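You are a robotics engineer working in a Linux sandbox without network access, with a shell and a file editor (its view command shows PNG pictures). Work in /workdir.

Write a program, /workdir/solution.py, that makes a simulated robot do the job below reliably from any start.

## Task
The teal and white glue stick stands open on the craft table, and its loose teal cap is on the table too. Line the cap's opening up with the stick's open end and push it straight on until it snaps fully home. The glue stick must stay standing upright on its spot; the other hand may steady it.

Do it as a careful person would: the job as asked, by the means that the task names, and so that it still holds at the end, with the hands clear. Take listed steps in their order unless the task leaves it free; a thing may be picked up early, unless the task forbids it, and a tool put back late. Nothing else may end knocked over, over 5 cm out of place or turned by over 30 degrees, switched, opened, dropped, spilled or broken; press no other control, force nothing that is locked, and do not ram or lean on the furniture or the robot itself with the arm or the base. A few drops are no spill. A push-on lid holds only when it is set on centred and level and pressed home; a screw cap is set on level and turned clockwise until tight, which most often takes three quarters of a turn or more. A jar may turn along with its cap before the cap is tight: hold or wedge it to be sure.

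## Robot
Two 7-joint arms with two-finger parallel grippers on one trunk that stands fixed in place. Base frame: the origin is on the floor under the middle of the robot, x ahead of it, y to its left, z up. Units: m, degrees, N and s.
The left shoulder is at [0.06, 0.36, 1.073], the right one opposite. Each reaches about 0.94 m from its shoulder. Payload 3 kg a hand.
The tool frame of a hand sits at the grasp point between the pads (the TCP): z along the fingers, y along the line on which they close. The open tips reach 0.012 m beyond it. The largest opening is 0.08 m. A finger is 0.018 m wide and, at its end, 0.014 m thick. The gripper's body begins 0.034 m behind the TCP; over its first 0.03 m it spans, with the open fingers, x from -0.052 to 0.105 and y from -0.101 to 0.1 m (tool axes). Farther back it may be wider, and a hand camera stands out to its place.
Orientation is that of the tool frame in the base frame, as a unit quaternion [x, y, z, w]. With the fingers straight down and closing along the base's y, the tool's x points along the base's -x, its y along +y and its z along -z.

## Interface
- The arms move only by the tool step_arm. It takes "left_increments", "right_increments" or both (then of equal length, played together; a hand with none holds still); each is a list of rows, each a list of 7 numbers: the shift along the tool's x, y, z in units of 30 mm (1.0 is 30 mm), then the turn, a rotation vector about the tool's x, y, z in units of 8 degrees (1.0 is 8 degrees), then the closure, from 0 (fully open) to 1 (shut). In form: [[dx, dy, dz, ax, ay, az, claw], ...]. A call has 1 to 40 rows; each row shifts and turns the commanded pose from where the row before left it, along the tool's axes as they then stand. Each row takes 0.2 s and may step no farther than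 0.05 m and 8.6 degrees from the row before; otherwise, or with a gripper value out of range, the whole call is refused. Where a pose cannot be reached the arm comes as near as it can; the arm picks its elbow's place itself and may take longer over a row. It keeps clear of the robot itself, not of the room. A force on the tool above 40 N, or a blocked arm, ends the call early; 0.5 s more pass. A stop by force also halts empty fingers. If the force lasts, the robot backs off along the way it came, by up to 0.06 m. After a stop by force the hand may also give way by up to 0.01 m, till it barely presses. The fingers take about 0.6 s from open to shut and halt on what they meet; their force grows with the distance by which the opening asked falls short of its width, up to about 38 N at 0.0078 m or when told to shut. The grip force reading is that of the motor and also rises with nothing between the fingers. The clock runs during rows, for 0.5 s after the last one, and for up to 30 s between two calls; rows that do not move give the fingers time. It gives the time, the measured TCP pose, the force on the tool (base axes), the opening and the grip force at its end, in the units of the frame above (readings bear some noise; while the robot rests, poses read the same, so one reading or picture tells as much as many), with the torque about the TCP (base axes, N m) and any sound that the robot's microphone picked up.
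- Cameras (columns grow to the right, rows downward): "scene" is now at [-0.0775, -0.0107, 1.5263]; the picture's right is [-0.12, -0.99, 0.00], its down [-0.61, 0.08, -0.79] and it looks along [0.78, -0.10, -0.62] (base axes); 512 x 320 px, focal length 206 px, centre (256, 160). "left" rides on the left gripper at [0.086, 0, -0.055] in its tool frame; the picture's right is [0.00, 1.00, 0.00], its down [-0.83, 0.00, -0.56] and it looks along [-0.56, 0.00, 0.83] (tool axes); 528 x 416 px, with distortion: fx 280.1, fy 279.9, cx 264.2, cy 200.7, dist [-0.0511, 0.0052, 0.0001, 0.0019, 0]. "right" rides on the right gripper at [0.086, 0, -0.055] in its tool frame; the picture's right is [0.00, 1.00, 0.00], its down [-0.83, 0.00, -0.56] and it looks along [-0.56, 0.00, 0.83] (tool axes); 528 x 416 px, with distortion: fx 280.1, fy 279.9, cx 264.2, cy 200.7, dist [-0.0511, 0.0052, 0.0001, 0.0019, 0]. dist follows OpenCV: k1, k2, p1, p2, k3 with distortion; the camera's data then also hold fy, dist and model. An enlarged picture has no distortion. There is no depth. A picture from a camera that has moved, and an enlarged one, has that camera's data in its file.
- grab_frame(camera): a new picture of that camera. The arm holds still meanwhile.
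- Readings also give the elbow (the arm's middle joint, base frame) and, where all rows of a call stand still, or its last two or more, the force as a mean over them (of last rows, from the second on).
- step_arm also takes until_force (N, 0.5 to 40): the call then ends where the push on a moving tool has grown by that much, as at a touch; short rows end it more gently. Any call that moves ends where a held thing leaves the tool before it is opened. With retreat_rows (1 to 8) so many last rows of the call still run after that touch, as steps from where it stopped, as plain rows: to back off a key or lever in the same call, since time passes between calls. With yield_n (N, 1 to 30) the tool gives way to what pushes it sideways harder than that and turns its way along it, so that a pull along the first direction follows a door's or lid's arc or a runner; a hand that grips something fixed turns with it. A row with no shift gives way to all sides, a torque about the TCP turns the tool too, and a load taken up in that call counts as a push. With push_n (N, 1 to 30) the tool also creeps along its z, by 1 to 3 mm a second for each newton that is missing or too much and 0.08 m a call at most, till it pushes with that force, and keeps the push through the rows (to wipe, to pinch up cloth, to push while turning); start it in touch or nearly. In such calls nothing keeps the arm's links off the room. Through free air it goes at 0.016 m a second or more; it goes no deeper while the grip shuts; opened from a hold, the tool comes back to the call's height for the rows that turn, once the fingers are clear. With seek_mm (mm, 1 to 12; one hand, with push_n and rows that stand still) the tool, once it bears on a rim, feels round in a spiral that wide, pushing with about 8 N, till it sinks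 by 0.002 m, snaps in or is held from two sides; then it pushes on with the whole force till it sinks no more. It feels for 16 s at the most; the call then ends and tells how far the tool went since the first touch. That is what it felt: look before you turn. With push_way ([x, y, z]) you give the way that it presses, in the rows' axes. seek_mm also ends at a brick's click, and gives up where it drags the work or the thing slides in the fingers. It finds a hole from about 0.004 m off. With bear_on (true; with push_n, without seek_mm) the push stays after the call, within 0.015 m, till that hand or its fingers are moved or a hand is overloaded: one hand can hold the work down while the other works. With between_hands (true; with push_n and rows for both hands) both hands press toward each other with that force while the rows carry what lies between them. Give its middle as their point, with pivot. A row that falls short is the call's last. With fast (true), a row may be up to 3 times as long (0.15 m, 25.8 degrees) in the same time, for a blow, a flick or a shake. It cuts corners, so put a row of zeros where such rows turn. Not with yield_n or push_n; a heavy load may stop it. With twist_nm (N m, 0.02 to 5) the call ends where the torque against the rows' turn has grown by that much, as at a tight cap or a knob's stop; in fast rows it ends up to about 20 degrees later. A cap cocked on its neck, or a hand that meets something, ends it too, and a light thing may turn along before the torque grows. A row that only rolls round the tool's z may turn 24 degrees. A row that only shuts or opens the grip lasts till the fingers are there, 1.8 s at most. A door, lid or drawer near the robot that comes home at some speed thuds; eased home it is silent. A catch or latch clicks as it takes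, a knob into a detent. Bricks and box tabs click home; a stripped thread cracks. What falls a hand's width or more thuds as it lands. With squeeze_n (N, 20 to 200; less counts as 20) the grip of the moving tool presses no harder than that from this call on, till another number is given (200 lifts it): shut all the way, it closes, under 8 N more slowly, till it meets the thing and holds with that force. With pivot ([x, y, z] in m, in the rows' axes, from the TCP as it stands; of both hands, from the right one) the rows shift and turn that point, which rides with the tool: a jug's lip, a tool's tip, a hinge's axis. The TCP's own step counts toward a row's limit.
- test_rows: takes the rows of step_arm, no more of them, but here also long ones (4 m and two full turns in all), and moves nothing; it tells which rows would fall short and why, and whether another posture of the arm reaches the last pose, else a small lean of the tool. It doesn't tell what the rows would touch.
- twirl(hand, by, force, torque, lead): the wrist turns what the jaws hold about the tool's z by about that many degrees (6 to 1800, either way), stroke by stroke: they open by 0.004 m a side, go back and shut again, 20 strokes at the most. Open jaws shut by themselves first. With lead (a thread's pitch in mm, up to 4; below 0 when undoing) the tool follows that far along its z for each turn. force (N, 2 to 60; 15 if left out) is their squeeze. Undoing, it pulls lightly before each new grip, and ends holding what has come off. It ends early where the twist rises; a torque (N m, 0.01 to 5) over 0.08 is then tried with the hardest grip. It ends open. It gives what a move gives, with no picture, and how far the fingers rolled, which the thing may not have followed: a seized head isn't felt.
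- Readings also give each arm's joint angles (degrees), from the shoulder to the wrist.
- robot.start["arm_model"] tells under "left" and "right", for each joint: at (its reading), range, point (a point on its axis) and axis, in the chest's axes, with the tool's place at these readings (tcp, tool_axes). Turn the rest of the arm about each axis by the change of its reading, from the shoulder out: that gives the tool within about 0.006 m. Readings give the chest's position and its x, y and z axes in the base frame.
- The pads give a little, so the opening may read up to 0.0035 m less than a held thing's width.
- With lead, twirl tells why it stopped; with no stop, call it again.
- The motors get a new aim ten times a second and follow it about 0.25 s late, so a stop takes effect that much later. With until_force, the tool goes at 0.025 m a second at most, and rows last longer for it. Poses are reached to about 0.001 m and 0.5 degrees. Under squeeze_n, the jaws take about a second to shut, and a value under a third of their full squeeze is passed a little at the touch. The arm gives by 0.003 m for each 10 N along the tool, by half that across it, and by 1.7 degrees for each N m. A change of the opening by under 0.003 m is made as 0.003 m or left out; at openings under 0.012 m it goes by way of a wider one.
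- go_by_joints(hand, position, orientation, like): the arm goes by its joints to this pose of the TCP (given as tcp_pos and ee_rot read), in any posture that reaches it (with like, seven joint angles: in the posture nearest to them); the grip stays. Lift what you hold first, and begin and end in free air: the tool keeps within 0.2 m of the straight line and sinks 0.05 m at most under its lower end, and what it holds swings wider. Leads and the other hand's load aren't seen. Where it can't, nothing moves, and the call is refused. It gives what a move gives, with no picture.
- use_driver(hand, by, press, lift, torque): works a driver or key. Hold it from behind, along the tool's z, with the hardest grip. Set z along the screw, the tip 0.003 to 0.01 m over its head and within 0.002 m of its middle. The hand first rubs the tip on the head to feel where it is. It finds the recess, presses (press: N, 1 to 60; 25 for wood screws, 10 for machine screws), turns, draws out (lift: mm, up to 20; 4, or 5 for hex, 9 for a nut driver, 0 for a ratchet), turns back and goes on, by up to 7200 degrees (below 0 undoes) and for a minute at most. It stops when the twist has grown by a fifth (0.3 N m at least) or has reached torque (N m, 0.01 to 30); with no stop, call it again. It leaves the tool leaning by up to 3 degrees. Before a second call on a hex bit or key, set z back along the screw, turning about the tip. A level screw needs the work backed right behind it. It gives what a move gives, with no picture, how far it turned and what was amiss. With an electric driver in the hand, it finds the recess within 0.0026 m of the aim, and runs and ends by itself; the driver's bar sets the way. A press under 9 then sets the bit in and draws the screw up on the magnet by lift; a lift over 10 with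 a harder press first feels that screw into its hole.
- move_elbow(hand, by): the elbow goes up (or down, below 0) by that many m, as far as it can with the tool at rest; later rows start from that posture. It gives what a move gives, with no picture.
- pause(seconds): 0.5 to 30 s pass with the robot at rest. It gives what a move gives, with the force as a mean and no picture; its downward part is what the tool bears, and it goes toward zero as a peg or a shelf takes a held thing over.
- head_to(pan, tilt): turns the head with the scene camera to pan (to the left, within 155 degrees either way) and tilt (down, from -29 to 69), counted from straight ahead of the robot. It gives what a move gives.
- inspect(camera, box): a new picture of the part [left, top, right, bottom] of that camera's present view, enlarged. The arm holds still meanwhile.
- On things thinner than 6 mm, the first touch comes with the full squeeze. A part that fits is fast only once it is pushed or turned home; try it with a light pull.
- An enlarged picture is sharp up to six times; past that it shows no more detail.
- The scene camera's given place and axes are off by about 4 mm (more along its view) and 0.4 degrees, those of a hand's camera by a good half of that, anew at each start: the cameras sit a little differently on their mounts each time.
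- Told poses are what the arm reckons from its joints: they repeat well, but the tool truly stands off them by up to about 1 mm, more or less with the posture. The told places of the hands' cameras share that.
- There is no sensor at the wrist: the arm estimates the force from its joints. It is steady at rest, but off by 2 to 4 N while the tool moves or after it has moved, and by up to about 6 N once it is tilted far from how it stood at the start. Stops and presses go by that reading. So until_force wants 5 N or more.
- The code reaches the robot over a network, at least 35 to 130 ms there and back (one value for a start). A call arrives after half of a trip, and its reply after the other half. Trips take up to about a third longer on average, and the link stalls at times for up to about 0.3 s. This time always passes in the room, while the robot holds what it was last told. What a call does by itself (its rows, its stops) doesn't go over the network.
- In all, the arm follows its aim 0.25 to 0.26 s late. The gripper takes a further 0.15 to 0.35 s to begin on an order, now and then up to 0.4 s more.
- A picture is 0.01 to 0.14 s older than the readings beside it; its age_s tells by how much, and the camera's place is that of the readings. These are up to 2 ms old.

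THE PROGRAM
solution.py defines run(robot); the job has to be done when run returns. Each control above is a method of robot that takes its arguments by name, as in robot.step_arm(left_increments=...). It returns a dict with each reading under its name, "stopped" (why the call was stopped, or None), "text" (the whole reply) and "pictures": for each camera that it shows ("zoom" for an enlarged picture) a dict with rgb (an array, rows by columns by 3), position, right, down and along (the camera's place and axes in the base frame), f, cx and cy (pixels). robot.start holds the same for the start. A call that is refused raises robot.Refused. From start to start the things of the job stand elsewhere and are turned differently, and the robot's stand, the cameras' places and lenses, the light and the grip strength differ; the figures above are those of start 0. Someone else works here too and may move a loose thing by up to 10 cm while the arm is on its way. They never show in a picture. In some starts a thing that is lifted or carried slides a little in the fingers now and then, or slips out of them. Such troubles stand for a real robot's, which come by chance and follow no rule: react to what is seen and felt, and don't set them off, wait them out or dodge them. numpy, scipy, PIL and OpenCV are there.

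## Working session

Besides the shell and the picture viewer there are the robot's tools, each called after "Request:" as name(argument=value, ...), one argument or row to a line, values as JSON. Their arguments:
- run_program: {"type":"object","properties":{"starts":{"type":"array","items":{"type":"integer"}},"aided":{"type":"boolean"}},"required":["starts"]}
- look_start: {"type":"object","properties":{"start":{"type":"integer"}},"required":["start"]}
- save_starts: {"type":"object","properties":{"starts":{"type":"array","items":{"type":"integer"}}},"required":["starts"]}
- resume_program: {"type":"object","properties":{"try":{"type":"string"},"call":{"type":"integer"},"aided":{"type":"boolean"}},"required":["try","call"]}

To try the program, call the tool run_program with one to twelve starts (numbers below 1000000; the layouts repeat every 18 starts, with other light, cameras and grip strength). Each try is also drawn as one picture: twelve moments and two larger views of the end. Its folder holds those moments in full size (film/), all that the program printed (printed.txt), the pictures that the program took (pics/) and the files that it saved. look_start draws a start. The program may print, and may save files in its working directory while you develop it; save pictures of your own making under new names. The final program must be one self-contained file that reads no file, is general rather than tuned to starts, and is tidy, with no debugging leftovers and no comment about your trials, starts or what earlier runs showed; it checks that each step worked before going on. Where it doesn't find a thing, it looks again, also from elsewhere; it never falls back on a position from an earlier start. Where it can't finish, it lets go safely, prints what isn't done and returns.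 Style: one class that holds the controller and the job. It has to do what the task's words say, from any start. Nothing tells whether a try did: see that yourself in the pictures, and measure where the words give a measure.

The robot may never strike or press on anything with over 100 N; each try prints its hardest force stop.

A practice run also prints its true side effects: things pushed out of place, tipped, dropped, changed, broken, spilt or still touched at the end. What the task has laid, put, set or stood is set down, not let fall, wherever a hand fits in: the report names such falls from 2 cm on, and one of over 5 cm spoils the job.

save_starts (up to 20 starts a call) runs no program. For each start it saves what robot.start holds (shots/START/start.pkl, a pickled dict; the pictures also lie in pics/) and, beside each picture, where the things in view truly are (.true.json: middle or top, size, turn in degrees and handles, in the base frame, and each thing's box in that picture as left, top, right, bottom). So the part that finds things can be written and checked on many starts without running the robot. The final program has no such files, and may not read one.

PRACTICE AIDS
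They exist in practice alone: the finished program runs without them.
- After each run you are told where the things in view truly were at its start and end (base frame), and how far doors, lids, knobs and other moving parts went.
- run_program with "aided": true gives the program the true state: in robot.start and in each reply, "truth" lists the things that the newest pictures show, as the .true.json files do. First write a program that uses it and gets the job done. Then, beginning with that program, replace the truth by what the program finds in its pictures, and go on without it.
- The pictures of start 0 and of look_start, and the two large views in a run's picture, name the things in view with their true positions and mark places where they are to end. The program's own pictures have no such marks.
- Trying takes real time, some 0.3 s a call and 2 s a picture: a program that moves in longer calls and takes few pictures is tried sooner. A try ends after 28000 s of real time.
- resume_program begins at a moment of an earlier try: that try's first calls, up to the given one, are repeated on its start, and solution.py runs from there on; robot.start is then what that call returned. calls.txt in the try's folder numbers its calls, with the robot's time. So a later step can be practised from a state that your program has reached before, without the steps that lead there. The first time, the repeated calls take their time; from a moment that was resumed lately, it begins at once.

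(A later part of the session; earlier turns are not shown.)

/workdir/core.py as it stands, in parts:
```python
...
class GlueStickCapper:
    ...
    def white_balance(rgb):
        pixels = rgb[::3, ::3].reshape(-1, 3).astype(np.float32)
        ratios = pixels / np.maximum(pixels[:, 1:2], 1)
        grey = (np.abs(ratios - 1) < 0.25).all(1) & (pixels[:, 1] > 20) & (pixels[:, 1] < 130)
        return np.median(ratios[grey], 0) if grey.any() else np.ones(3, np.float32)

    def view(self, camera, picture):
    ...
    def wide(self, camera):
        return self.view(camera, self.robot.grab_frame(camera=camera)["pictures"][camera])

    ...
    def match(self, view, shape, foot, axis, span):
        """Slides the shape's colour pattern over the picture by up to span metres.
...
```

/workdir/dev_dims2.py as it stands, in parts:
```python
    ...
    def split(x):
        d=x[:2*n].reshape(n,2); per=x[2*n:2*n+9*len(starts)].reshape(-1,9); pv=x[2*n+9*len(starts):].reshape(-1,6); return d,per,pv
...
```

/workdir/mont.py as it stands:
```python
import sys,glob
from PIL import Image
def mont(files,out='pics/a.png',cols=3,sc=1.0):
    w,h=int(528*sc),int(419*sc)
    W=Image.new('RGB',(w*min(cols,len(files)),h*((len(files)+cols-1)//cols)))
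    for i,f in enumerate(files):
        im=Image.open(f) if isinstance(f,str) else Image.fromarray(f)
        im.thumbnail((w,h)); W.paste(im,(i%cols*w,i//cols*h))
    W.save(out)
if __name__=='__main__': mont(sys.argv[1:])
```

Request:
run_program(
  starts=[0,1,2,5,7,9,11,12,14,16],
)

```text
start 0: the program ran to its end; ended at 68 s after 64 calls; force stops 0; side effects: none; picture: runs/012_start0/film.png
truly, at the start (base frame, m): teal glue stick middle [0.65, -0.119, 0.796], turned 94.0 degrees; teal glue stick knob middle [0.65, -0.119, 0.767], turned to -0.0 degrees (shut 0.0, open 540.0); green paper offcut middle [0.885, 0.275, 0.761], its own corners [[0.865, 0.304, 0.761], [0.895, 0.241, 0.762], [0.906, 0.246, 0.762], [0.876, 0.309, 0.761]], 100% lying open
truly, at the end (base frame, m): teal glue stick middle [0.649, -0.119, 0.796], turned 94.0 degrees; glue stick cap middle [0.649, -0.119, 0.836], turned -97.0 degrees; teal glue stick knob middle [0.649, -0.119, 0.767], turned to -0.0 degrees (shut 0.0, open 540.0)
truly, parts that move: teal glue stick knob turns from 0 (shut) to 540 (open) degrees: -0 at the start, -0 to -0 on the way, -0 at the end; middle table drawer slides from 0 (shut) to 320 (open) mm: 0 at the start, 0 to 0 on the way, 0 at the end; right table drawer slides from 0 (shut) to 320 (open) mm: 0 at the start, 0 to 0 on the way, 0 at the end
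The cap is snapped home and the stick stands.

start 1: the program ran to its end; ended at 65 s after 53 calls; force stops 1, the hardest at 54 N; side effects: none; picture: runs/012_start1/film.png
truly, at the start (base frame, m): teal glue stick middle [0.733, -0.073, 0.796], turned 22.0 degrees; teal glue stick knob middle [0.733, -0.073, 0.767], turned to -0.0 degrees (shut 0.0, open 540.0); lamp head middle [0.934, 0.357, 1.208], turned to 0.0 degrees (shut 0.0, open 45.0); glue stick cap middle [0.78, -0.1, 0.773], turned -90.0 degrees
truly, at the end (base frame, m): teal glue stick middle [0.732, -0.073, 0.796], turned 22.0 degrees
truly, parts that move: teal glue stick knob turns from 0 (shut) to 540 (open) degrees: -0 at the start, -0 to -0 on the way, -0 at the end; lamp head turns from 0 (shut) to 45 (open) degrees: 0 at the start, 0 to 0 on the way, 0 at the end; middle table drawer slides from 0 (shut) to 320 (open) mm: 0 at the start, 0 to 0 on the way, 0 at the end; right table drawer slides from 0 (shut) to 320 (open) mm: 0 at the start, 0 to 0 on the way, 0 at the end
Setback: the right hand was stopped on its way: stopped in row 8 (right hand): the force on the tool passed its limit at 54 N (the readings are from after the stop); the commanded pose is now the measured one
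The cap is snapped home and the stick stands.

start 2: the program ran to its end; ended at 58 s after 44 calls; force stops 0; side effects: none; picture: runs/012_start2/film.png
truly, at the start (base frame, m): teal glue stick middle [0.633, 0.131, 0.796], turned -20.0 degrees; glue stick cap middle [0.78, -0.1, 0.773], turned -90.0 degrees; teal glue stick knob middle [0.633, 0.131, 0.767], turned to -0.0 degrees (shut 0.0, open 540.0); lamp head middle [0.934, 0.357, 1.208], turned to 0.0 degrees (shut 0.0, open 45.0); green paper offcut middle [0.885, 0.275, 0.761], its own corners [[0.865, 0.304, 0.761], [0.895, 0.241, 0.762], [0.906, 0.246, 0.762], [0.876, 0.309, 0.761]], 100% lying open; middle table drawer middle [0.77, 0.0, 0.66], slid to 0.0 (shut 0.0, open 0.32); folded white sheet middle [0.964, -0.012, 0.762], its own corners [[1.017, 0.101, 0.76], [1.057, -0.103, 0.76], [1.056, -0.104, 0.761], [1.013, 0.102, 0.761]], 52% lying open
truly, at the end (base frame, m): teal glue stick middle [0.633, 0.13, 0.796], turned -20.0 degrees; glue stick cap middle [0.633, 0.13, 0.836], turned -70.0 degrees; teal glue stick knob middle [0.633, 0.13, 0.767], turned to -0.0 degrees (shut 0.0, open 540.0)
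truly, parts that move: teal glue stick knob turns from 0 (shut) to 540 (open) degrees: -0 at the start, -0 to -0 on the way, -0 at the end; lamp head turns from 0 (shut) to 45 (open) degrees: 0 at the start, 0 to 0 on the way, 0 at the end; middle table drawer slides from 0 (shut) to 320 (open) mm: 0 at the start, 0 to 0 on the way, 0 at the end; right table drawer slides from 0 (shut) to 320 (open) mm: 0 at the start, 0 to 0 on the way, 0 at the end; left table drawer slides from 0 (shut) to 320 (open) mm: -0 at the start, -0 to -0 on the way, -0 at the end
Setback: test drop
The cap is snapped home and the stick stands.

start 5: the program ran to its end; ended at 410 s after 294 calls; force stops 0; side effects: none; picture: runs/012_start5/film.png
truly, at the start (base frame, m): teal glue stick middle [0.722, -0.057, 0.796], turned -135.0 degrees; teal glue stick knob middle [0.722, -0.057, 0.767], turned to -0.0 degrees (shut 0.0, open 540.0); glue stick cap middle [0.78, -0.05, 0.773], turned -90.0 degrees; green paper offcut middle [0.885, 0.325, 0.761], its own corners [[0.865, 0.354, 0.761], [0.895, 0.291, 0.762], [0.906, 0.296, 0.762], [0.876, 0.359, 0.761]], 100% lying open; middle table drawer middle [0.77, 0.05, 0.66], slid to 0.0 (shut 0.0, open 0.32); pink paper offcut middle [0.935, 0.335, 0.761], its own corners [[0.941, 0.363, 0.761], [0.913, 0.316, 0.761], [0.93, 0.306, 0.761], [0.957, 0.354, 0.761]], 100% lying open; lamp head middle [0.934, 0.407, 1.208], turned to 0.0 degrees (shut 0.0, open 45.0); folded white sheet middle [0.964, 0.038, 0.762], its own corners [[1.017, 0.151, 0.76], [1.057, -0.053, 0.76], [1.056, -0.054, 0.761], [1.013, 0.152, 0.761]], 52% lying open; purple paper offcut middle [0.995, 0.312, 0.761], its own corners [[0.971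, 0.311, 0.761], [1.013, 0.295, 0.762], [1.019, 0.312, 0.762], [0.977, 0.328, 0.761]], 100% lying open
truly, at the end (base frame, m): teal glue stick middle [0.721, -0.058, 0.796], turned -135.0 degrees
truly, parts that move: teal glue stick knob turns from 0 (shut) to 540 (open) degrees: -0 at the start, -0 to -0 on the way, -0 at the end; middle table drawer slides from 0 (shut) to 320 (open) mm: 0 at the start, 0 to 0 on the way, 0 at the end; lamp head turns from 0 (shut) to 45 (open) degrees: 0 at the start, 0 to 0 on the way, 0 at the end; right table drawer slides from 0 (shut) to 320 (open) mm: 0 at the start, 0 to 0 on the way, 0 at the end; pencil button slides from 0 (shut) to 2 (open) mm: -0 at the start, -0 to -0 on the way, -0 at the end; left table drawer slides from 0 (shut) to 320 (open) mm: -0 at the start, -0 to -0 on the way, -0 at the end
Setback: test drop
Setback: the cap cannot be made out between the fingers
Setback: the cap cannot be made out between the fingers
Setback: the cap cannot be made out between the fingers
Setback: the cap cannot be made out between the fingers
Setback: the cap cannot be made out between the fingers
The cap is snapped home and the stick stands.

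start 7: the program ran to its end; ended at 524 s after 381 calls; force stops 0; side effects: glue/cap tipped; picture: runs/012_start7/film.png
truly, at the start (base frame, m): teal glue stick middle [0.79, 0.226, 0.796], turned -160.0 degrees; glue stick cap middle [0.78, -0.1, 0.773], turned -90.0 degrees; teal glue stick knob middle [0.79, 0.226, 0.767], turned to -0.0 degrees (shut 0.0, open 540.0); middle table drawer middle [0.77, 0.0, 0.66], slid to 0.0 (shut 0.0, open 0.32); folded white sheet middle [0.964, -0.012, 0.762], its own corners [[1.017, 0.101, 0.76], [1.057, -0.102, 0.76], [1.056, -0.104, 0.761], [1.013, 0.102, 0.761]], 52% lying open; green paper offcut middle [0.885, 0.275, 0.761], its own corners [[0.865, 0.304, 0.761], [0.895, 0.241, 0.762], [0.905, 0.246, 0.762], [0.876, 0.309, 0.761]], 100% lying open; red mechanical pencil middle [1.004, -0.187, 0.764], turned 114.0 degrees; lamp head middle [0.934, 0.357, 1.208], turned to 0.0 degrees (shut 0.0, open 45.0)
truly, at the end (base frame, m): teal glue stick middle [0.79, 0.226, 0.796], turned -160.0 degrees; teal glue stick knob middle [0.79, 0.226, 0.767], turned to -0.0 degrees (shut 0.0, open 540.0)
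truly, parts that move: teal glue stick knob turns from 0 (shut) to 540 (open) degrees: -0 at the start, -0 to -0 on the way, -0 at the end; middle table drawer slides from 0 (shut) to 320 (open) mm: 0 at the start, 0 to 0 on the way, 0 at the end; lamp head turns from 0 (shut) to 45 (open) degrees: 0 at the start, 0 to 0 on the way, 0 at the end; right table drawer slides from 0 (shut) to 320 (open) mm: 0 at the start, 0 to 0 on the way, 0 at the end; left table drawer slides from 0 (shut) to 320 (open) mm: -0 at the start, -0 to -0 on the way, -0 at the end
Setback: test drop
Setback: the cap is not where it was seen
Setback: the cap is not where it was seen
Setback: the cap is not where it was seen
Setback: the cap is not where it was seen
Setback: the cap is not where it was seen
Setback: the cap is not where it was seen
Setback: the cap is not where it was seen
Setback: the cap is not where it was seen
Setback: the cap is not where it was seen
Setback: the cap is not where it was seen
Setback: the cap is not where it was seen
Setback: the cap is not where it was seen
Setback: the cap is not where it was seen
Setback: the cap is not where it was seen
Setback: the cap is not where it was seen
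Setback: the cap is not where it was seen
Setback: the cap is not where it was seen
Setback: the cap is not where it was seen
Setback: the cap is not where it was seen
Setback: the cap is not where it was seen
Setback: the cap is not where it was seen
Setback: the cap is not where it was seen
Setback: the cap is not where it was seen
Not done: the cap was not seen and heard to go home on the standing stick.

start 9: the program ran to its end; ended at 106 s after 82 calls; force stops 0; side effects: none; picture: runs/012_start9/film.png
truly, at the start (base frame, m): teal glue stick middle [0.751, 0.152, 0.796], turned 75.0 degrees; glue stick cap middle [0.78, -0.15, 0.773], turned -90.0 degrees
truly, at the end (base frame, m): teal glue stick middle [0.75, 0.151, 0.796], turned 75.0 degrees; glue stick cap middle [0.75, 0.151, 0.836], turned -63.0 degrees
truly, parts that move: middle table drawer slides from 0 (shut) to 320 (open) mm: 0 at the start, 0 to 0 on the way, 0 at the end; teal glue stick knob turns from 0 (shut) to 540 (open) degrees: -0 at the start, -0 to -0 on the way, -0 at the end; right table drawer slides from 0 (shut) to 320 (open) mm: 0 at the start, 0 to 0 on the way, 0 at the end; left table drawer slides from 0 (shut) to 320 (open) mm: -0 at the start, -0 to -0 on the way, -0 at the end; lamp head turns from 0 (shut) to 45 (open) degrees: 0 at the start, 0 to 0 on the way, 0 at the end
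Setback: test drop
The cap is snapped home and the stick stands.

start 11: the program ran to its end; ended at 874 s after 788 calls; force stops 0; side effects: none; picture: runs/012_start11/film.png
truly, at the start (base frame, m): teal glue stick middle [0.646, -0.046, 0.796], turned 165.0 degrees; lamp head middle [0.884, 0.357, 1.208], turned to 0.0 degrees (shut 0.0, open 45.0); glue stick cap middle [0.73, -0.1, 0.773], turned -90.0 degrees; green paper offcut middle [0.835, 0.275, 0.761], its own corners [[0.815, 0.304, 0.761], [0.845, 0.241, 0.762], [0.855, 0.246, 0.762], [0.826, 0.309, 0.761]], 100% lying open; teal glue stick knob middle [0.646, -0.046, 0.767], turned to -0.0 degrees (shut 0.0, open 540.0); pink paper offcut middle [0.885, 0.285, 0.761], its own corners [[0.891, 0.313, 0.761], [0.863, 0.266, 0.761], [0.88, 0.256, 0.761], [0.907, 0.304, 0.761]], 100% lying open; purple paper offcut middle [0.945, 0.262, 0.761], its own corners [[0.921, 0.261, 0.761], [0.963, 0.246, 0.762], [0.969, 0.263, 0.762], [0.927, 0.278, 0.761]], 100% lying open; right table drawer middle [0.72, -0.49, 0.66], slid to 0.0 (shut 0.0, open 0.32); pink woven strip middle [0.875, 0.415, 0.76], its own corners [[0.854, 0.495, 0.76], [0.871, 0.333, 0.76], [0.896, 0.336, 0.76], [0.879, 0.497, 0.76]], 100% lying open
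truly, at the end (base frame, m): teal glue stick middle [0.646, -0.046, 0.796], turned 165.0 degrees; lamp head middle [0.884, 0.357, 1.208], turned to 0.0 degrees (shut 0.0, open 45.0)
truly, parts that move: lamp head turns from 0 (shut) to 45 (open) degrees: 0 at the start, 0 to 0 on the way, 0 at the end; teal glue stick knob turns from 0 (shut) to 540 (open) degrees: -0 at the start, -0 to -0 on the way, -0 at the end; right table drawer slides from 0 (shut) to 320 (open) mm: 0 at the start, 0 to 0 on the way, 0 at the end; middle table drawer slides from 0 (shut) to 320 (open) mm: 0 at the start, 0 to 0 on the way, 0 at the end; left table drawer slides from 0 (shut) to 320 (open) mm: -0 at the start, -0 to -0 on the way, -0 at the end; pencil button slides from 0 (shut) to 2 (open) mm: -0 at the start, -0 to -0 on the way, -0 at the end; lamp arm turns from 0 (shut) to 60 (open) degrees: 0 at the start, 0 to 0 on the way, 0 at the end
Setback: the right hand was stopped on its way: stopped in row 9 (right hand): the held thing left the tool; the commanded pose is now the measured one
Setback: the looks at the cap do not agree
Setback: the looks at the cap do not agree
Setback: the cap was not found
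Setback: the looks at the cap do not agree
Setback: the looks at the cap do not agree
Setback: the cap was not found
Setback: the looks at the cap do not agree
Setback: the looks at the cap do not agree
Setback: the cap was not found
Setback: the looks at the cap do not agree
Setback: the looks at the cap do not agree
Setback: the cap was not found
Setback: the looks at the cap do not agree
Setback: the looks at the cap do not agree
Setback: the cap was not found
Setback: the looks at the cap do not agree
Setback: the looks at the cap do not agree
Setback: the cap was not found
Setback: the looks at the cap do not agree
Setback: the looks at the cap do not agree
Setback: the cap was not found
Setback: the looks at the cap do not agree
Setback: the looks at the cap do not agree
Not done: the cap was not seen and heard to go home on the standing stick.

start 12: the program ran to its end; ended at 123 s after 94 calls; force stops 0; side effects: none; picture: runs/012_start12/film.png
truly, at the start (base frame, m): teal glue stick middle [0.713, -0.082, 0.796], turned -8.0 degrees; teal glue stick knob middle [0.713, -0.082, 0.767], turned to -0.0 degrees (shut 0.0, open 540.0)
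truly, at the end (base frame, m): teal glue stick middle [0.713, -0.082, 0.796], turned -8.0 degrees; glue stick cap middle [0.713, -0.082, 0.836], turned -81.0 degrees
truly, parts that move: teal glue stick knob turns from 0 (shut) to 540 (open) degrees: -0 at the start, -0 to -0 on the way, -0 at the end; middle table drawer slides from 0 (shut) to 320 (open) mm: 0 at the start, 0 to 0 on the way, 0 at the end; right table drawer slides from 0 (shut) to 320 (open) mm: 0 at the start, 0 to 0 on the way, 0 at the end; left table drawer slides from 0 (shut) to 320 (open) mm: -0 at the start, -0 to -0 on the way, -0 at the end
Setback: the cap went down without meeting its seat
The cap is snapped home and the stick stands.

start 14: the program ran to its end; ended at 933 s after 677 calls; force stops 0; side effects: glue/cap tipped; glue/cap on the floor; picture: runs/012_start14/film.png
truly, at the start (base frame, m): teal glue stick middle [0.62, 0.156, 0.796], turned 73.0 degrees; teal glue stick knob middle [0.62, 0.156, 0.767], turned to -0.0 degrees (shut 0.0, open 540.0); glue stick cap middle [0.78, -0.15, 0.773], turned -90.0 degrees; lamp head middle [0.934, 0.307, 1.208], turned to 0.0 degrees (shut 0.0, open 45.0)
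truly, at the end (base frame, m): teal glue stick middle [0.62, 0.156, 0.796], turned 73.0 degrees; teal glue stick knob middle [0.62, 0.156, 0.767], turned to -0.0 degrees (shut 0.0, open 540.0)
truly, parts that move: teal glue stick knob turns from 0 (shut) to 540 (open) degrees: -0 at the start, -0 to -0 on the way, -0 at the end; lamp head turns from 0 (shut) to 45 (open) degrees: 0 at the start, 0 to 0 on the way, 0 at the end; middle table drawer slides from 0 (shut) to 320 (open) mm: 0 at the start, 0 to 0 on the way, 0 at the end; right table drawer slides from 0 (shut) to 320 (open) mm: 0 at the start, 0 to 0 on the way, 0 at the end; left table drawer slides from 0 (shut) to 320 (open) mm: -0 at the start, -0 to -0 on the way, -0 at the end
Setback: test drop
Setback: the left hand was stopped on its way: stopped in row 28 (left hand): the held thing left the tool; the commanded pose is now the measured one
Setback: the cap was not found
Setback: the cap was not found
Setback: the cap was not found
Setback: the cap was not found
Setback: the cap was not found
Setback: the cap was not found
Setback: the cap was not found
Setback: the cap was not found
Setback: the cap was not found
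Setback: the cap was not found
Setback: the cap was not found
Setback: the cap was not found
Setback: the cap was not found
Setback: the cap was not found
Setback: the cap was not found
Setback: the cap was not found
Setback: the cap was not found
Setback: the cap was not found
Setback: the cap was not found
Setback: the cap was not found
Setback: the cap was not found
Not done: the cap was not seen and heard to go home on the standing stick.

start 16: the program ran to its end; ended at 178 s after 141 calls; force stops 0; side effects: none; picture: runs/012_start16/film.png
truly, at the start (base frame, m): teal glue stick middle [0.707, 0.269, 0.796], turned -83.0 degrees; teal glue stick knob middle [0.707, 0.269, 0.767], turned to -0.0 degrees (shut 0.0, open 540.0); glue stick cap middle [0.73, -0.05, 0.773], turned -90.0 degrees; lamp head middle [0.884, 0.407, 1.208], turned to 0.0 degrees (shut 0.0, open 45.0); green paper offcut middle [0.835, 0.325, 0.761], its own corners [[0.815, 0.354, 0.761], [0.845, 0.291, 0.762], [0.856, 0.296, 0.762], [0.826, 0.359, 0.761]], 100% lying open
truly, at the end (base frame, m): teal glue stick middle [0.706, 0.269, 0.796], turned -83.0 degrees; glue stick cap middle [0.706, 0.269, 0.836], turned 11.0 degrees; teal glue stick knob middle [0.706, 0.269, 0.767], turned to -0.0 degrees (shut 0.0, open 540.0); lamp head middle [0.884, 0.407, 1.208], turned to 0.0 degrees (shut 0.0, open 45.0)
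truly, parts that move: teal glue stick knob turns from 0 (shut) to 540 (open) degrees: -0 at the start, -0 to -0 on the way, -0 at the end; lamp head turns from 0 (shut) to 45 (open) degrees: 0 at the start, 0 to 0 on the way, 0 at the end; middle table drawer slides from 0 (shut) to 320 (open) mm: 0 at the start, 0 to 0 on the way, 0 at the end; right table drawer slides from 0 (shut) to 320 (open) mm: 0 at the start, 0 to 0 on the way, 0 at the end; left table drawer slides from 0 (shut) to 320 (open) mm: -0 at the start, -0 to -0 on the way, -0 at the end; pencil button slides from 0 (shut) to 2 (open) mm: -0 at the start, -0 to -0 on the way, -0 at the end
Setback: test drop
Setback: the left hand was stopped on its way: stopped in row 21 (left hand): the held thing left the tool; the commanded pose is now the measured one
The cap is snapped home and the stick stands.
```

```bash
cd /workdir && show(){ cut -c1-190 runs/012_start$1/log.txt | sed -e 's/ *, */,/g' -e 's/  */ /g'; }; echo == 11; show 11 | sed -n '/SETBACK/,$p' | head -34; show 11 | grep -B3 -m1 SETBACK; echo == 1; show 1 | grep -v ' fit ' | head -16
```

```text
== 11
SETBACK RuntimeError('the right hand was stopped on its way: stopped in row 9 (right hand): the held thing left the tool; the commanded pose is now the measured one')
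 #20 t=22.1 right [646.7 -46.7 875.1] F [0.8,-1.3,1.0] open 0.0 22.9 
 #21 t=24.0 right [646.7 -46.7 875.1] F [0.9,-1.3,0.9] open 41.6 0.1 
 #22 t=25.0 right [646.8 -47.1 884.4] F [1.4,-1.0,1.7] open 41.6 0.1 
 #23 t=26.4 right [636.7 -50.6 894.2] F [4.7,-1.6,0.5] open 41.6 0.1 
 #24 fit capped [646.22 -45.77 759.53] axis [-0.94 -0.4 57.29] q 0.51 score 0.19
 #24 fit stick [646.09 -45.82 759.48] axis [-0.5 -0.2 57.3] q 0.81 score 0.83
 seat fit [636.93 -50.3 827.32] 0.1
 #24 fit cap [648.16 -47.01 837.48] axis [ 15.82 -15.82 52.75] q 0.0 score 0.0
 #24 fit cap [653.18 -49.41 837.1 ] axis [ 0. -16.47 54.88] q 0.0 score 0.0
 #24 fit cap [649.01 -49.96 829.38] axis [-15.82 -15.82 52.75] q 0.0 score 0.0
 #24 fit cap [651.42 -52.29 840.72] axis [16.47 0. 54.88] q 0.0 score 0.0
 #24 fit cap [653.79 -53. 837.59] axis [ 0. 0. 57.3] q 0.0 score 0.0
 #24 fit cap [609.27 -68.82 849.46] axis [14.32 -0.34 55.48] q 0.17 score 0.0
 #24 fit cap [647.62 -54.86 836.14] axis [15.82 15.82 52.75] q 0.0 score 0.0
 #24 fit cap [654.1 -54.2 840.59] axis [ 0. 16.47 54.88] q 0.0 score 0.0
 #24 fit cap [640.64 -55.9 830.24] axis [-15.82 15.82 52.75] q 0.0 score 0.0
 #25 t=28.8 right [647.7 -43. 895. ] F [-1.4,-1.0,1.3] open 41.6 0.1 
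 #26 fit capped [645.91 -45.35 759.36] axis [-0.39 -0.96 57.29] q 0.51 score 0.16
 #26 fit stick [645.81 -45.65 759.68] axis [-0.24 -0.49 57.3 ] q 0.83 score 0.85
 seat fit [644.62 -46.11 825.73] 0.0
 #26 fit cap [641.66 -60.32 844.38] axis [ 15.82 -15.82 52.75] q 0.0 score 0.0
 #26 fit cap [648.91 -54.02 840.48] axis [ 0. -16.47 54.88] q 0.0 score 0.0
 #26 fit cap [645.35 -47.61 830.15] axis [-15.82 -15.82 52.75] q 0.0 score 0.0
 #26 fit cap [647.42 -53.23 839.74] axis [ 9.22 0.13 56.55] q 0.11 score 0.0
 #26 fit cap [644.17 -46.26 833.11] axis [ 0. 0. 57.3] q 0.0 score 0.0
 #26 fit cap [649.37 -51.82 838.31] axis [-16.47 0. 54.88] q 0.0 score 0.0
 #26 fit cap [652.66 -50.66 829.55] axis [11.81 13.96 54.3 ] q 0.14 score 0.0
 #26 fit cap [654.35 -48.31 829.96] axis [ 0. 16.47 54.88] q 0.0 score 0.0
 #26 fit cap [655.76 -47.17 827.81] axis [-15.82 15.82 52.75] q 0.0 score 0.0
 #27 t=32.0 right [648.8 -46.2 895.6] F [-0.5,-2.1,-0.4] open 41.6 0.0 
 #28 fit capped [645.74 -45.8 760.42] axis [-0.79 0.12 57.29] q 0.5 score 0.19
 #28 fit stick [646.04 -45.84 759.69] axis [-0.55 0.11 57.3 ] q 0.83 score 0.84
 seat fit [631.06 -44.81 838.53] 0.0
 #17 t=17.3 right [ 729.4 -100.3 778.3] F [2.2,-1.3,2.8] open 41.9 0.0 {'until_force': 8} 
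 #18 t=19.1 right [ 729.4 -100.3 778.4] F [2.2,-1.4,2.8] open 25.1 28.8 {'squeeze_n': 30} 
 #19 t=21.1 right [646.8 -46.4 875.1] F [2.7,-1.9,0.8] open 0.0 22.7 {'stopped': 'stopped in row 9 (right hand): the held thing left the tool; the commanded pose is now the measured one'
SETBACK RuntimeError('the right hand was stopped on its way: stopped in row 9 (right hand): the held thing left the tool; the commanded pose is now the measured one')
== 1
MODE capmoved
SURVEY [732.2 -69.81 760. ] [778.83 -97.31 760. ]
PLAN right 2.11 take 0 -5.0 
 #6 t=3.7 left [ 479.6 396.3 1040. ] F [-1.3,-0.1,2.0] open 80.0 0.0 
 #7 t=6.6 right [ 717.4 -118.9 875.1] F [-0.3,0.2,0.1] open 80.0 0.0 
 #9 t=9.0 right [765.6 -91.8 875.1] F [-1.4,-1.1,0.4] open 80.0 0.1 
 #11 t=12.5 right [ 771.4 -108.6 875.4] F [0.9,0.9,0.2] open 80.0 0.1 
STUDY mount [-1.36 -0.22 1.21] [ 778.54 -100.1 760.67] [-0. -0. 1.]
 #13 t=14.8 right [729. -70.4 876.1] F [-1.0,-0.4,0.1] open 80.0 0.1 
PLAN right 2.08 take 0 -5.0 
SABOTAGE capmoved
 #15 t=17.3 right [748.1 -49.8 843.2] F [-0.4,-1.2,4.3] open 41.9 0.0 {'stopped': 'stopped in row 8 (right hand): the force on the tool passed its limit at 54 N (the readings are from af
SETBACK RuntimeError('the right hand was stopped on its way: stopped in row 8 (right hand): the force on the tool passed its limit at 54 N (the readings are from after the stop); the command
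SURVEY [732.54 -73.43 760.67] [776.18 -97. 760.67]
PLAN right 2.54 take -50 -5.0 
 #22 t=21.4 right [ 714.7 -119.8 875.4] F [2.0,0.6,1.1] open 41.9 0.1 {'stops so far': '1,the hardest at 54 N'}
```

```bash
cd /workdir && show(){ cut -c1-170 runs/012_start$1/log.txt | sed -e 's/ *, */,/g' -e 's/  */ /g'; }; for s in 7 5 14 16; do echo == $s; show $s | sed -n '/SABOT/,$p' | grep -E 'SURVEY|STUDY|PLAN|CAPPED|SETBACK|stopped' | head -16; done
```

```text
== 7
SETBACK RuntimeError('test drop')
CAPPED None None None
SURVEY [789.65 225.82 758.09] [848.72 247.42 758.09]
PLAN left 2.55 take -8 5.0 
STUDY mount [0.13 1.93 0.81] [847.58 247.44 784.79] [ 0. 0. -1.]
PLAN left 16.97 take 92 -45.0 ('put',59,30.0,array([0.65,0.,0.758]))
SETBACK RuntimeError('the cap is not where it was seen')
SURVEY [789.66 225.45 758.09] [848.47 248.04 758.09]
PLAN left 2.65 take -8 5.0 
STUDY mount [0.07 2.2 0.73] [847.71 247.21 785.11] [ 0. 0. -1.]
PLAN left 17.01 take 92 -45.0 ('put',59,30.0,array([0.65,0.,0.758]))
SETBACK RuntimeError('the cap is not where it was seen')
SURVEY [789.4 225.62 758.09] [848.17 248.18 758.09]
PLAN left 2.64 take -8 5.0 
STUDY mount [0.29 2.3 0.52] [847.83 247.56 785.38] [ 0. 0. -1.]
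PLAN left 16.97 take 92 -45.0 ('put',59,30.0,array([0.65,0.,0.758]))
== 5
SETBACK RuntimeError('test drop')
CAPPED None None None
SURVEY [721.39 -56.55 761.16] [779.32 16.02 761.16]
PLAN right 0.35 take 18 10.0 
STUDY mount [ 0.5 -1.36 4.71] [784.74 27.98 773.96] [-0.6 -0.8 -0. ]
PLAN left 13.46 take -126 -5.0 ('put',-115,-5.0,array([0.67,0.08,0.761]))
STUDY mount [ 1.83 -0.14 -2.45] [785.33 28.29 773.05] [-0.6 -0.8 0. ]
PLAN left 13.53 take -126 -5.0 ('put',-115,-5.0,array([0.67,0.08,0.761]))
 #60 t=83.2 left [670.1 79.4 778.5] F [2.6,0.7,2.9] open 24.4 26.3 {'until_force': 5} {'stopped': "stopped in row 11 (left hand): the force on the tool changed by as 
SURVEY [723.19 -57.82 761.16] [673.66 86.56 761.16]
PLAN left 0.0 take -24 10.0 
STUDY mount [ 1.6 -0.17 -2.32] [678.32 96.8 772.5 ] [-0.42 -0.91 0. ]
PLAN right 3.16 take 66 30.0 ('put',-54,-45.0,array([0.67,0.08,0.761]))
STUDY mount [ 0.82 -1.41 4.7 ] [677.53 96.96 773.41] [-0.43 -0.9 -0. ]
PLAN right 3.18 take 66 30.0 ('put',-54,-45.0,array([0.67,0.08,0.761]))
 #90 t=134.8 right [671.7 80.1 783.2] F [-2.3,-0.9,1.6] open 24.4 26.1 {'until_force': 5} {'stopped': "stopped in row 9 (right hand): the force on the tool changed by
== 14
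SETBACK RuntimeError('test drop')
CAPPED None None None
SURVEY [620.79 157.07 761.05] [641.93 217.81 761.05]
PLAN left 0.87 take -64 15.0 
STUDY mount [ 0.77 1.05 -1.09] [642.57 217.35 787. ] [ 0. 0. -1.]
PLAN left 13.24 take -64 30.0 ('put',49,-45.0,array([0.67,0.,0.761]))
 #49 t=68.6 left [6.707e+02 5.000e-01 8.054e+02] F [0.5,-1.0,0.1] open 17.5 0.0 {'stopped': 'stopped in row 28 (left hand): the held thing left the tool; the commande
SETBACK RuntimeError('the left hand was stopped on its way: stopped in row 28 (left hand): the held thing left the tool; the commanded pose is now the measured one')
SURVEY [613.9 158.27 761.05] [672.98 9.59 761.05]
PLAN left 0.0 take -30 10.0 
STUDY mount [ 0.87 0.35 -0.85] [682.87 14.75 773.14] [-0.65 -0.76 -0. ]
PLAN right 2.05 take 51 30.0 ('put',28,-45.0,array([ 0.51,-0.12,0.761]))
STUDY mount [-1.85 0.66 -3.43] [681.72 14.63 774.47] [-0.65 -0.76 -0. ]
PLAN right 2.06 take 51 30.0 ('put',28,-45.0,array([ 0.51,-0.12,0.761]))
SETBACK RuntimeError('the cap was not found')
SETBACK RuntimeError('the cap was not found')
== 16
SETBACK RuntimeError('test drop')
CAPPED None None None
SURVEY [707.01 269.22 759.04] [791.31 301.8 759.04]
PLAN left 0.11 take -15 10.0 
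STUDY mount [ 0.67 0.51 -5.01] [806.88 309.49 772.72] [-0.93 -0.38 0. ]
PLAN left 11.7 take 25 -15.0 ('put',-33,-15.0,array([0.61,0.,0.759]))
 #48 t=63.3 left [ 6.108e+02 -5.000e-01 8.375e+02] F [0.1,2.1,-0.9] open 0.0 21.4 {'stopped': 'stopped in row 21 (left hand): the held thing left the tool; the comma
SETBACK RuntimeError('the left hand was stopped on its way: stopped in row 21 (left hand): the held thing left the tool; the commanded pose is now the measured one')
SURVEY [706.84 267.99 759.04] [666.72 -35.37 759.04]
PLAN left 0.0 take -33 10.0 
STUDY mount [ 0.77 -0.15 -4.14] [675.65 -42.98 771.82] [-0.71 0.71 -0. ]
PLAN left 2.59 take -43 30.0 ('put',17,-45.0,array([0.61,0.,0.759]))
 #80 t=105.9 left [610.8 0. 782.2] F [-4.3,3.7,-1.5] open 24.8 30.9 {'until_force': 5} {'stopped': "stopped in row 9 (left hand): the force on the tool changed by a
SURVEY [719.47 272.62 759.04] [614.84 -1.2 759.04]
PLAN left 0.0 take -33 10.0 
STUDY mount [ 0.35 -0.11 -4.34] [615.25 -1.43 758.73] [0. 0. 1.]
```

```bash
cd /workdir && show(){ cut -c1-150 runs/012_start$1/log.txt | sed -e 's/ *, */,/g' -e 's/  */ /g'; }; show 11 | sed -n '/CAPPED/,$p' | awk '/SETBACK/{exit} {print}' | grep -v 'q 0\.[0-2]' | head -30; ls runs/012_start11/pics | grep png | sed -n 10,28p | tr '\n' ' '; d=runs/012_start11/pics; python3 mont.py $(ls $d/*.png | sed -n 15,26p)
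```

```text
CAPPED None None None
 #37 t=35.1 right [ 560. -79.9 1000. ] F [3.5,-1.1,-0.3] open 41.6 0.1 
 #39 t=38.1 right [ 479.5 -396.2 1039.2] F [1.9,0.9,-0.6] open 41.6 0.0 
 #40 t=40.8 left [560.6 79.7 999.5] F [-0.1,0.0,-0.2] open 79.9 0.1 
SURVEY [645.4 -45.62 759.75] [677.88 -50.87 759.75]
PLAN right 3.29 take -3 -20.0 ('put',80,-20.0,array([0.61,0.1,0.76]))
 #43 t=44.5 left [ 479.7 396.4 1040.3] F [0.3,-2.0,-0.2] open 79.9 0.0 
 #44 t=47.6 right [620.2 -79.3 874.8] F [0.4,-3.2,1.7] open 41.6 0.1 
 #45 fit cap [678.56 -50.28 759.64] axis [-0.11 -0.06 57.3 ] q 0.64 score 0.65
 #46 t=49.9 right [663.7 -47.5 874.5] F [-0.2,-2.1,1.0] open 41.6 0.1 
 #48 t=53.1 right [672.9 -64. 874.9] F [3.9,-2.7,1.6] open 41.6 0.1 
 #49 fit cap [678.27 -50.71 759.6 ] axis [-5.00e-02 -1.60e-01 5.73e+01] q 0.82 score 0.84
 #49 fit cap [678.56 -50.28 759.64] axis [-0.11 -0.06 57.3 ] q 0.64 score 0.65
 #49 fit cap [678.27 -50.71 759.6 ] axis [-5.00e-02 -1.60e-01 5.73e+01] q 0.82 score 0.84
 #49 fit cap [667.64 -54.84 769.14] axis [51.61 21.43 12.68] q 0.51 score 0.66
 #49 fit cap [673.46 -58.35 770.36] axis [ 29.16 48.27 -10.14] q 0.47 score 0.68
 #49 fit cap [672.66 -59.95 773.74] axis [ 28.56 48.08 -12.49] q 0.49 score 0.78
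 #49 fit cap [675.7 -60.12 771.59] axis [ 15.66 54.13 -10.38] q 0.35 score 0.74
 #49 fit cap [670.31 -66.67 776.36] axis [-19.44 53.89 -1.02] q 0.3 score 0.48
011_zoom.png 014_zoom.png 016_zoom.png 018_zoom.png 028_zoom.png 030_zoom.png 033_zoom.png 034_left.png 035_right.png 036_scene.png 037_zoom.png 038_scene.png 039_zoom.png 040_scene.png 041_zoom.png 043_right.png 047_left.png 048_zoom.png 052_zoom.png 
```

View /workdir/pics/a.png

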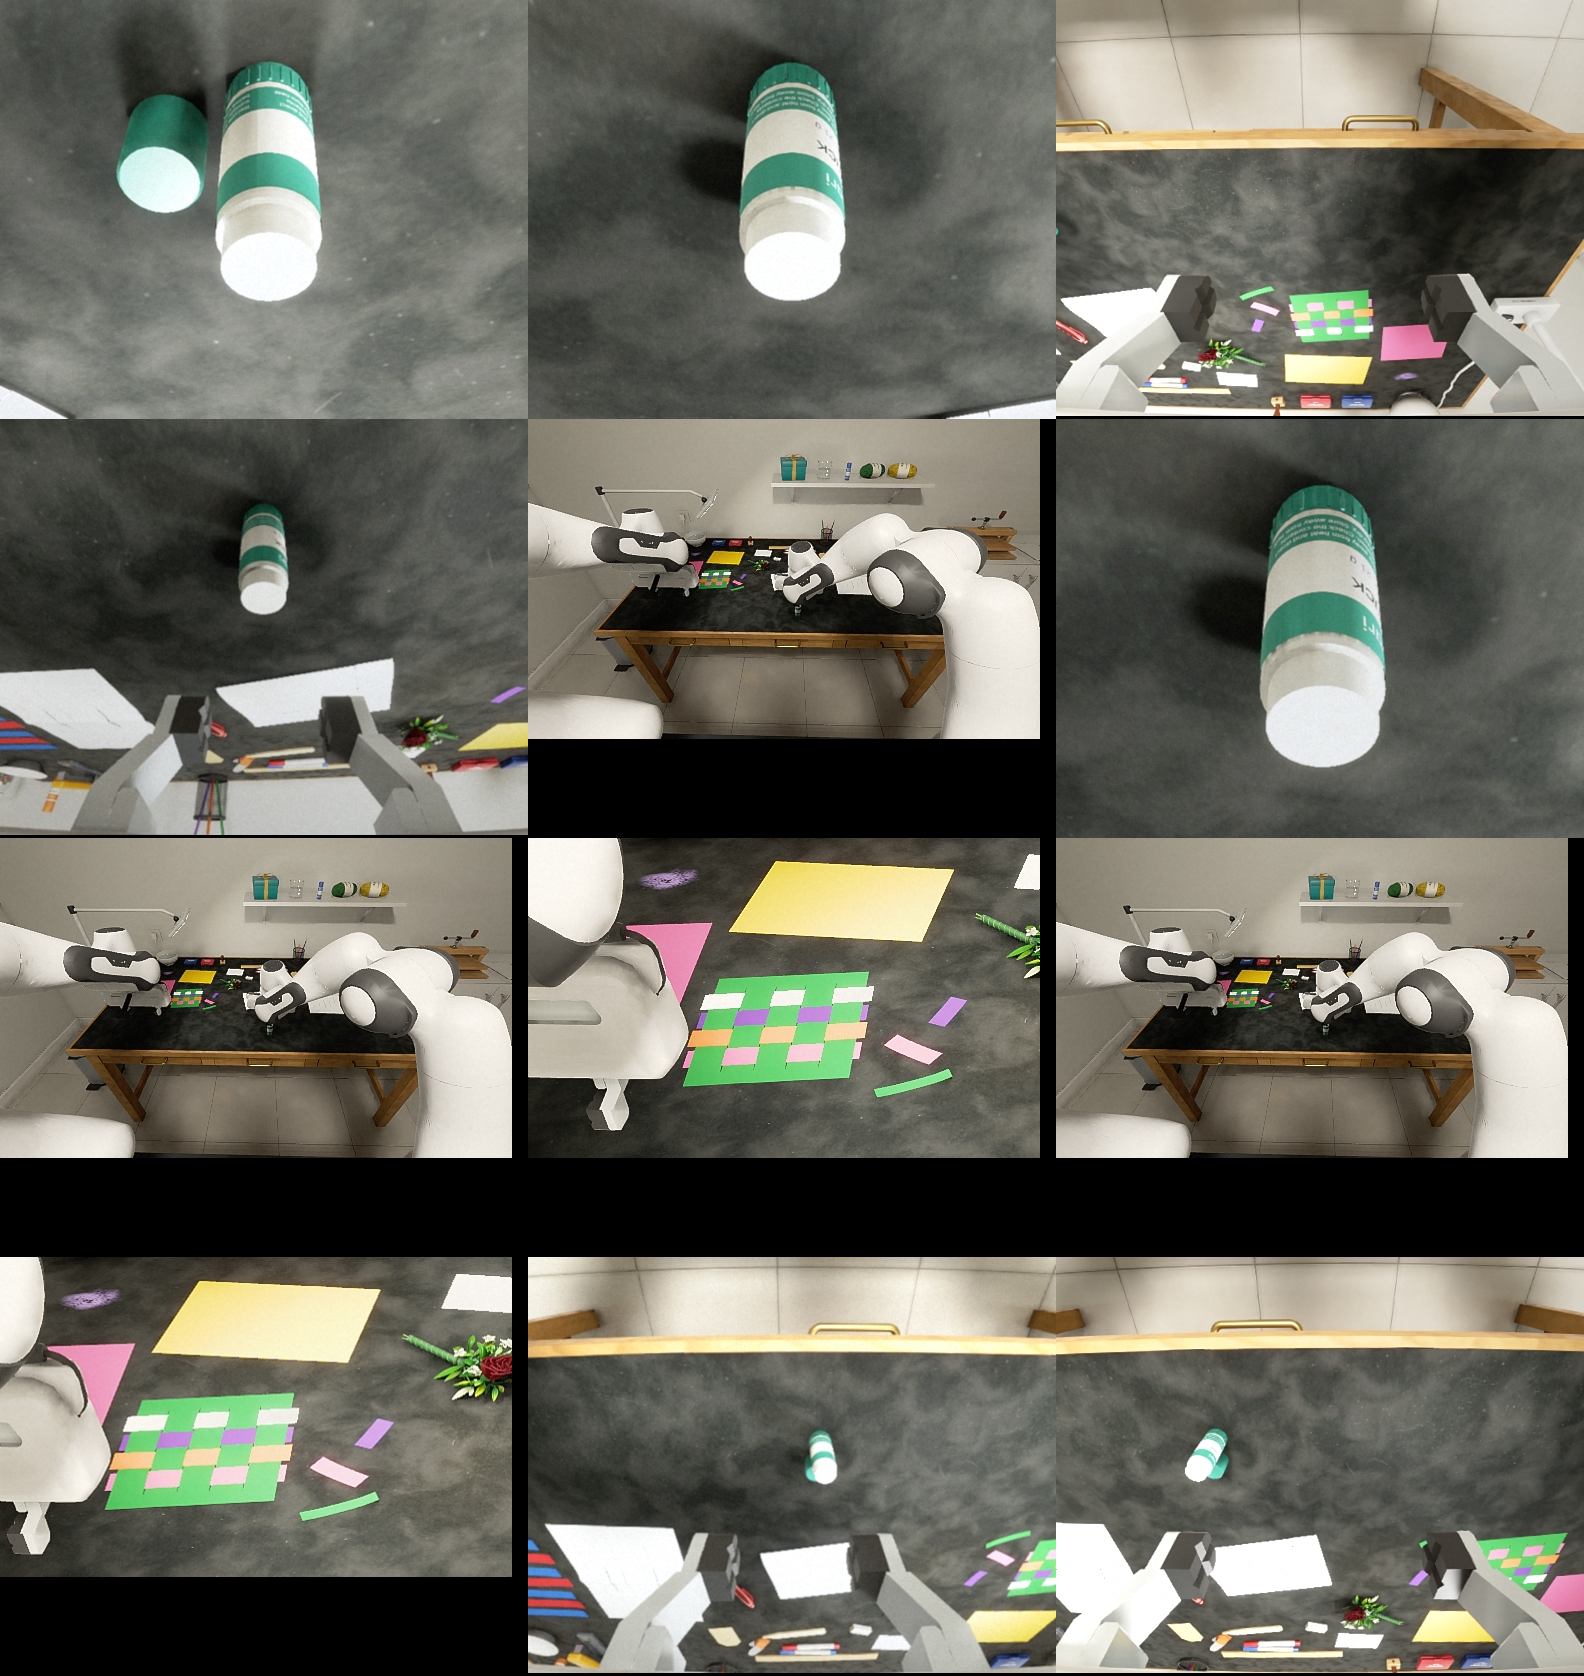

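```bash
cd /workdir && show(){ cut -c1-150 runs/012_start$1/log.txt | sed -e 's/ *, */,/g' -e 's/  */ /g'; }; echo == 7; show 7 | grep -B3 -m2 'SETBACK.*not where' ; echo == 5; show 5 | grep -E 'STUDY|PLAN.*put|SETBACK|GRIP' | cut -c1-90 | sed -n 8,40p;  show 5 | grep -B12 -m1 'SETBACK.*made out' | head -5; echo == 14; show 14 | grep -B6 -m1 'SETBACK.*not found' | head -3
python3 - <<'E'
import re,glob,os
from mont import mont
def pic(run,call):
    calls=[l.split() for l in open(f'runs/{run}/calls.txt')]
    k=[c[0] for c in calls if c[-1] in('inspect','grab_frame')].index(str(call))
    return sorted(glob.glob(f'runs/{run}/pics/*.png'))[k+3]
open('callpic.py','w').write('''import glob
def pic(run,call):
    calls=[l.split() for l in open(f'runs/{run}/calls.txt')]
    k=[c[0] for c in calls if c[-1] in('inspect','grab_frame')].index(str(call))
    return sorted(glob.glob(f'runs/{run}/pics/*.png'),key=lambda f:int(f.split('/')[-1].split('_')[0]))[k+3]
''')
E
```

```text
== 7
 #47 t=56.7 left [847.4 247.8 806.9] F [0.4,1.8,0.8] open 41.8 0.0 
 #48 fit other [848.16 249.16 756.21] axis [-0.00e+00 -5.00e-02 5.73e+01] q 0.31 score 0.44
 #48 fit cap [848.16 249.14 782.21] axis [ 0.00e+00 5.00e-02 -5.73e+01] q 0.31 score 0.44
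SETBACK RuntimeError('the cap is not where it was seen')
--
 #62 t=77.0 left [848. 247.2 806.8] F [1.8,1.9,1.2] open 41.8 0.1 
 #63 fit other [847.94 249.4 756.04] axis [-4.00e-02 -4.00e-02 5.73e+01] q 0.3 score 0.47
 #63 fit cap [847.92 249.38 782.04] axis [ 4.00e-02 4.00e-02 -5.73e+01] q 0.3 score 0.47
SETBACK RuntimeError('the cap is not where it was seen')
== 5
STUDY mount [ 1.6 -0.17 -2.32] [678.32 96.8 772.5 ] [-0.42 -0.91 0. ]
PLAN right 3.16 take 66 30.0 ('put',-54,-45.0,array([0.67,0.08,0.761]))
STUDY mount [ 0.82 -1.41 4.7 ] [677.53 96.96 773.41] [-0.43 -0.9 -0. ]
PLAN right 3.18 take 66 30.0 ('put',-54,-45.0,array([0.67,0.08,0.761]))
STUDY mount [ 1.83 -0.02 -2.59] [672.79 79.35 759.97] [0. 0. 1.]
SETBACK RuntimeError('the cap cannot be made out between the fingers')
STUDY mount [ 1.97 -0.06 -2.32] [669.91 79.86 759.79] [0. 0. 1.]
SETBACK RuntimeError('the cap cannot be made out between the fingers')
STUDY mount [ 1.87 0.2 -2.56] [669.66 79.93 760.14] [0. 0. 1.]
SETBACK RuntimeError('the cap cannot be made out between the fingers')
STUDY mount [ 1.95 0.51 -2.77] [669.8 159.75 760.51] [0. 0. 1.]
SETBACK RuntimeError('the cap cannot be made out between the fingers')
STUDY mount [ 1.59 0.34 -3.03] [670.06 160.35 760.51] [0. 0. 1.]
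SETBACK RuntimeError('the cap cannot be made out between the fingers')
STUDY mount [ 0.67 -0.73 4.64] [ 669.91 -200.5 761.46] [ 0. -0. 1.]
GRIP change [-0.35 -0.45 -0.41] [ 0.01 0.02 -0. ]
 #111 t=161.3 left [673.5 80.3 778.6] F [0.6,-0.8,4.6] open 25.2 26.7 {'squeeze_n': 30} 
 #112 t=164.1 left [722.4 -54.7 875.1] F [0.8,0.6,2.6] open 25.2 26.3 
 #113 fit cap [722.8 -54.72 856.72] axis [-11.68 6.54 55.72] q 0.22 score 0.73
 #113 fit cap [722.52 -54.44 855.59] axis [ 3.05 -5.8 56.92] q 0.27 score 0.79
 #113 fit cap [721.11 -52.63 852.71] axis [ 7.21 -13.11 55.31] q 0.13 score 0.69
== 14
 #108 t=145.6 right [ 478.4 -396.5 1040.7] F [0.0,-0.6,-1.2] open 41.5 0.0 
 #109 t=147.4 left [ 580.3 309.7 1001.2] F [-0.5,-0.6,0.2] open 41.1 0.0 
 #111 t=149.3 left [ 479.7 395.8 1040.8] F [0.2,-1.3,-0.3] open 41.1 0.1 
```

```bash
cd /workdir && python3 - <<'E'
from callpic import pic
from mont import mont
import re
L=open('runs/012_start14/log.txt').read()
print('\n'.join(l[:130] for l in L.split('\n') if re.match(r'\s+#(7[5-9]|8\d) t=',l)))
mont([pic('012_start7',48),pic('012_start5',113),pic('012_start5',109)])
E
```

```text
  #76 t=97.0 right [657.6   7.9 875.6] F [-3.1, -1.2, -0.7] open 41.9 0.0  
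  #78 t=100.3 right [668.2  -8.5 875.8] F [-1.2, 0.2, -0.3] open 41.9 0.1  
  #80 t=103.5 right [615.7 153.9 876.9] F [0.4, -2.4, 0.1] open 41.9 0.1  
  #82 t=106.6 right [6.672e+02 2.000e-01 8.111e+02] F [-1.9, -2.6, 0.1] open 41.9 0.1  
  #84 t=109.0 right [6.692e+02 1.000e-01 7.792e+02] F [-0.5, -2.7, 0.8] open 41.9 0.0 {'until_force': 8} 
  #85 t=111.0 right [6.692e+02 1.000e-01 7.794e+02] F [-0.8, -2.5, 0.9] open 24.4 28.4 {'squeeze_n': 30} 
  #86 t=115.5 right [ 508.1 -120.6  805.5] F [-0.3, -0.5, -1.5] open 24.4 28.4  
  #87 t=118.8 right [ 507.6 -120.1  769.5] F [-0.3, -0.1, -1.4] open 24.4 28.4 {'until_force': 5} 
  #88 t=120.6 right [ 507.6 -120.1  769.6] F [-0.2, 0.0, -1.5] open 41.5 0.1  {'heard': 'thud, thud, thud'}
  #89 t=123.0 right [ 508.4 -120.6  886.7] F [-1.0, -1.0, -2.3] open 41.5 0.0  
```

View /workdir/pics/a.png

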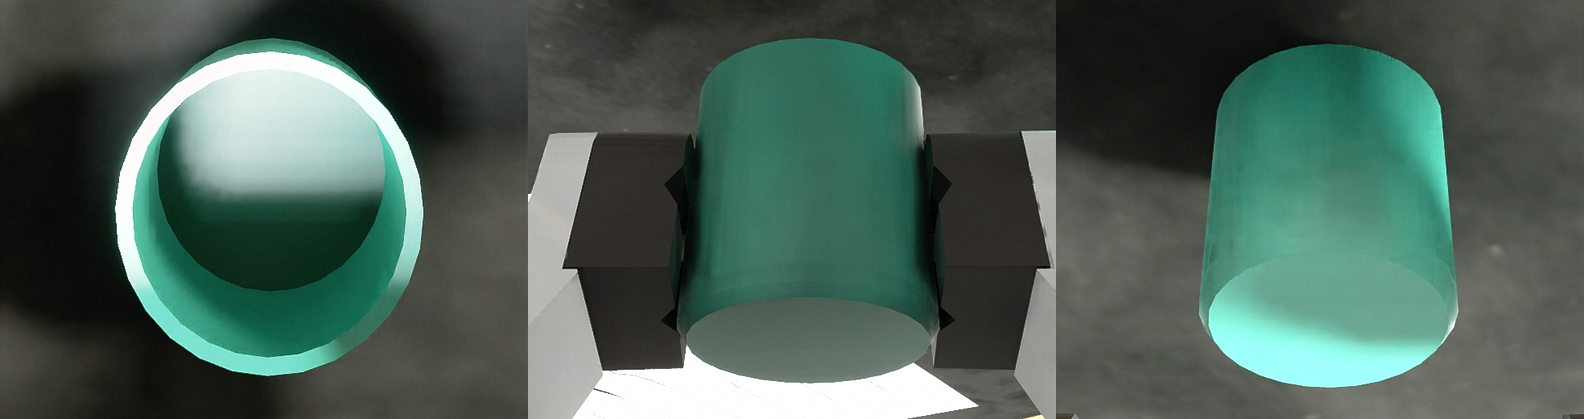

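```bash
cd /workdir && ls runs/012_start5/pics | head -8; cat runs/012_start5/pics/$(ls runs/012_start5/pics | grep zoom.json | head -1); cat > dev_set.py <<'E'
import glob,json,pickle,numpy as np
from PIL import Image
from types import SimpleNamespace
import core
from core import *
def blank(cls=None):
    g=object.__new__(cls or core.GlueStickCapper); g.mount={h:np.zeros(3) for h in ('left','right','scene')}; g.table=0.76; return g
def load(g,run,f,cam):
    d=json.load(open(f[:-3]+'json')); d=d.get('camera',d) if isinstance(d.get('camera'),dict) else d
    g.white={cam:g.white_balance(np.array(Image.open(sorted(glob.glob(f'runs/{run}/pics/*_{cam}.png'))[0]).convert('RGB')))}
    d['rgb']=np.array(Image.open(f).convert('RGB'))
    return g.view(cam,d)
E
```

```text
000_left.json
000_left.png
000_right.json
000_right.png
000_scene.json
000_scene.png
001_left.json
001_left.png
{"position": [0.5757, 0.1799, 1.063], "right": [0.0009, 1.0, 0.0002], "down": [0.8265, -0.0008, 0.5629], "along": [0.5629, -0.0004, -0.8265], "f": 1506.5, "cx": 1470.1, "cy": 349.4, "age_s": 0.018}
```

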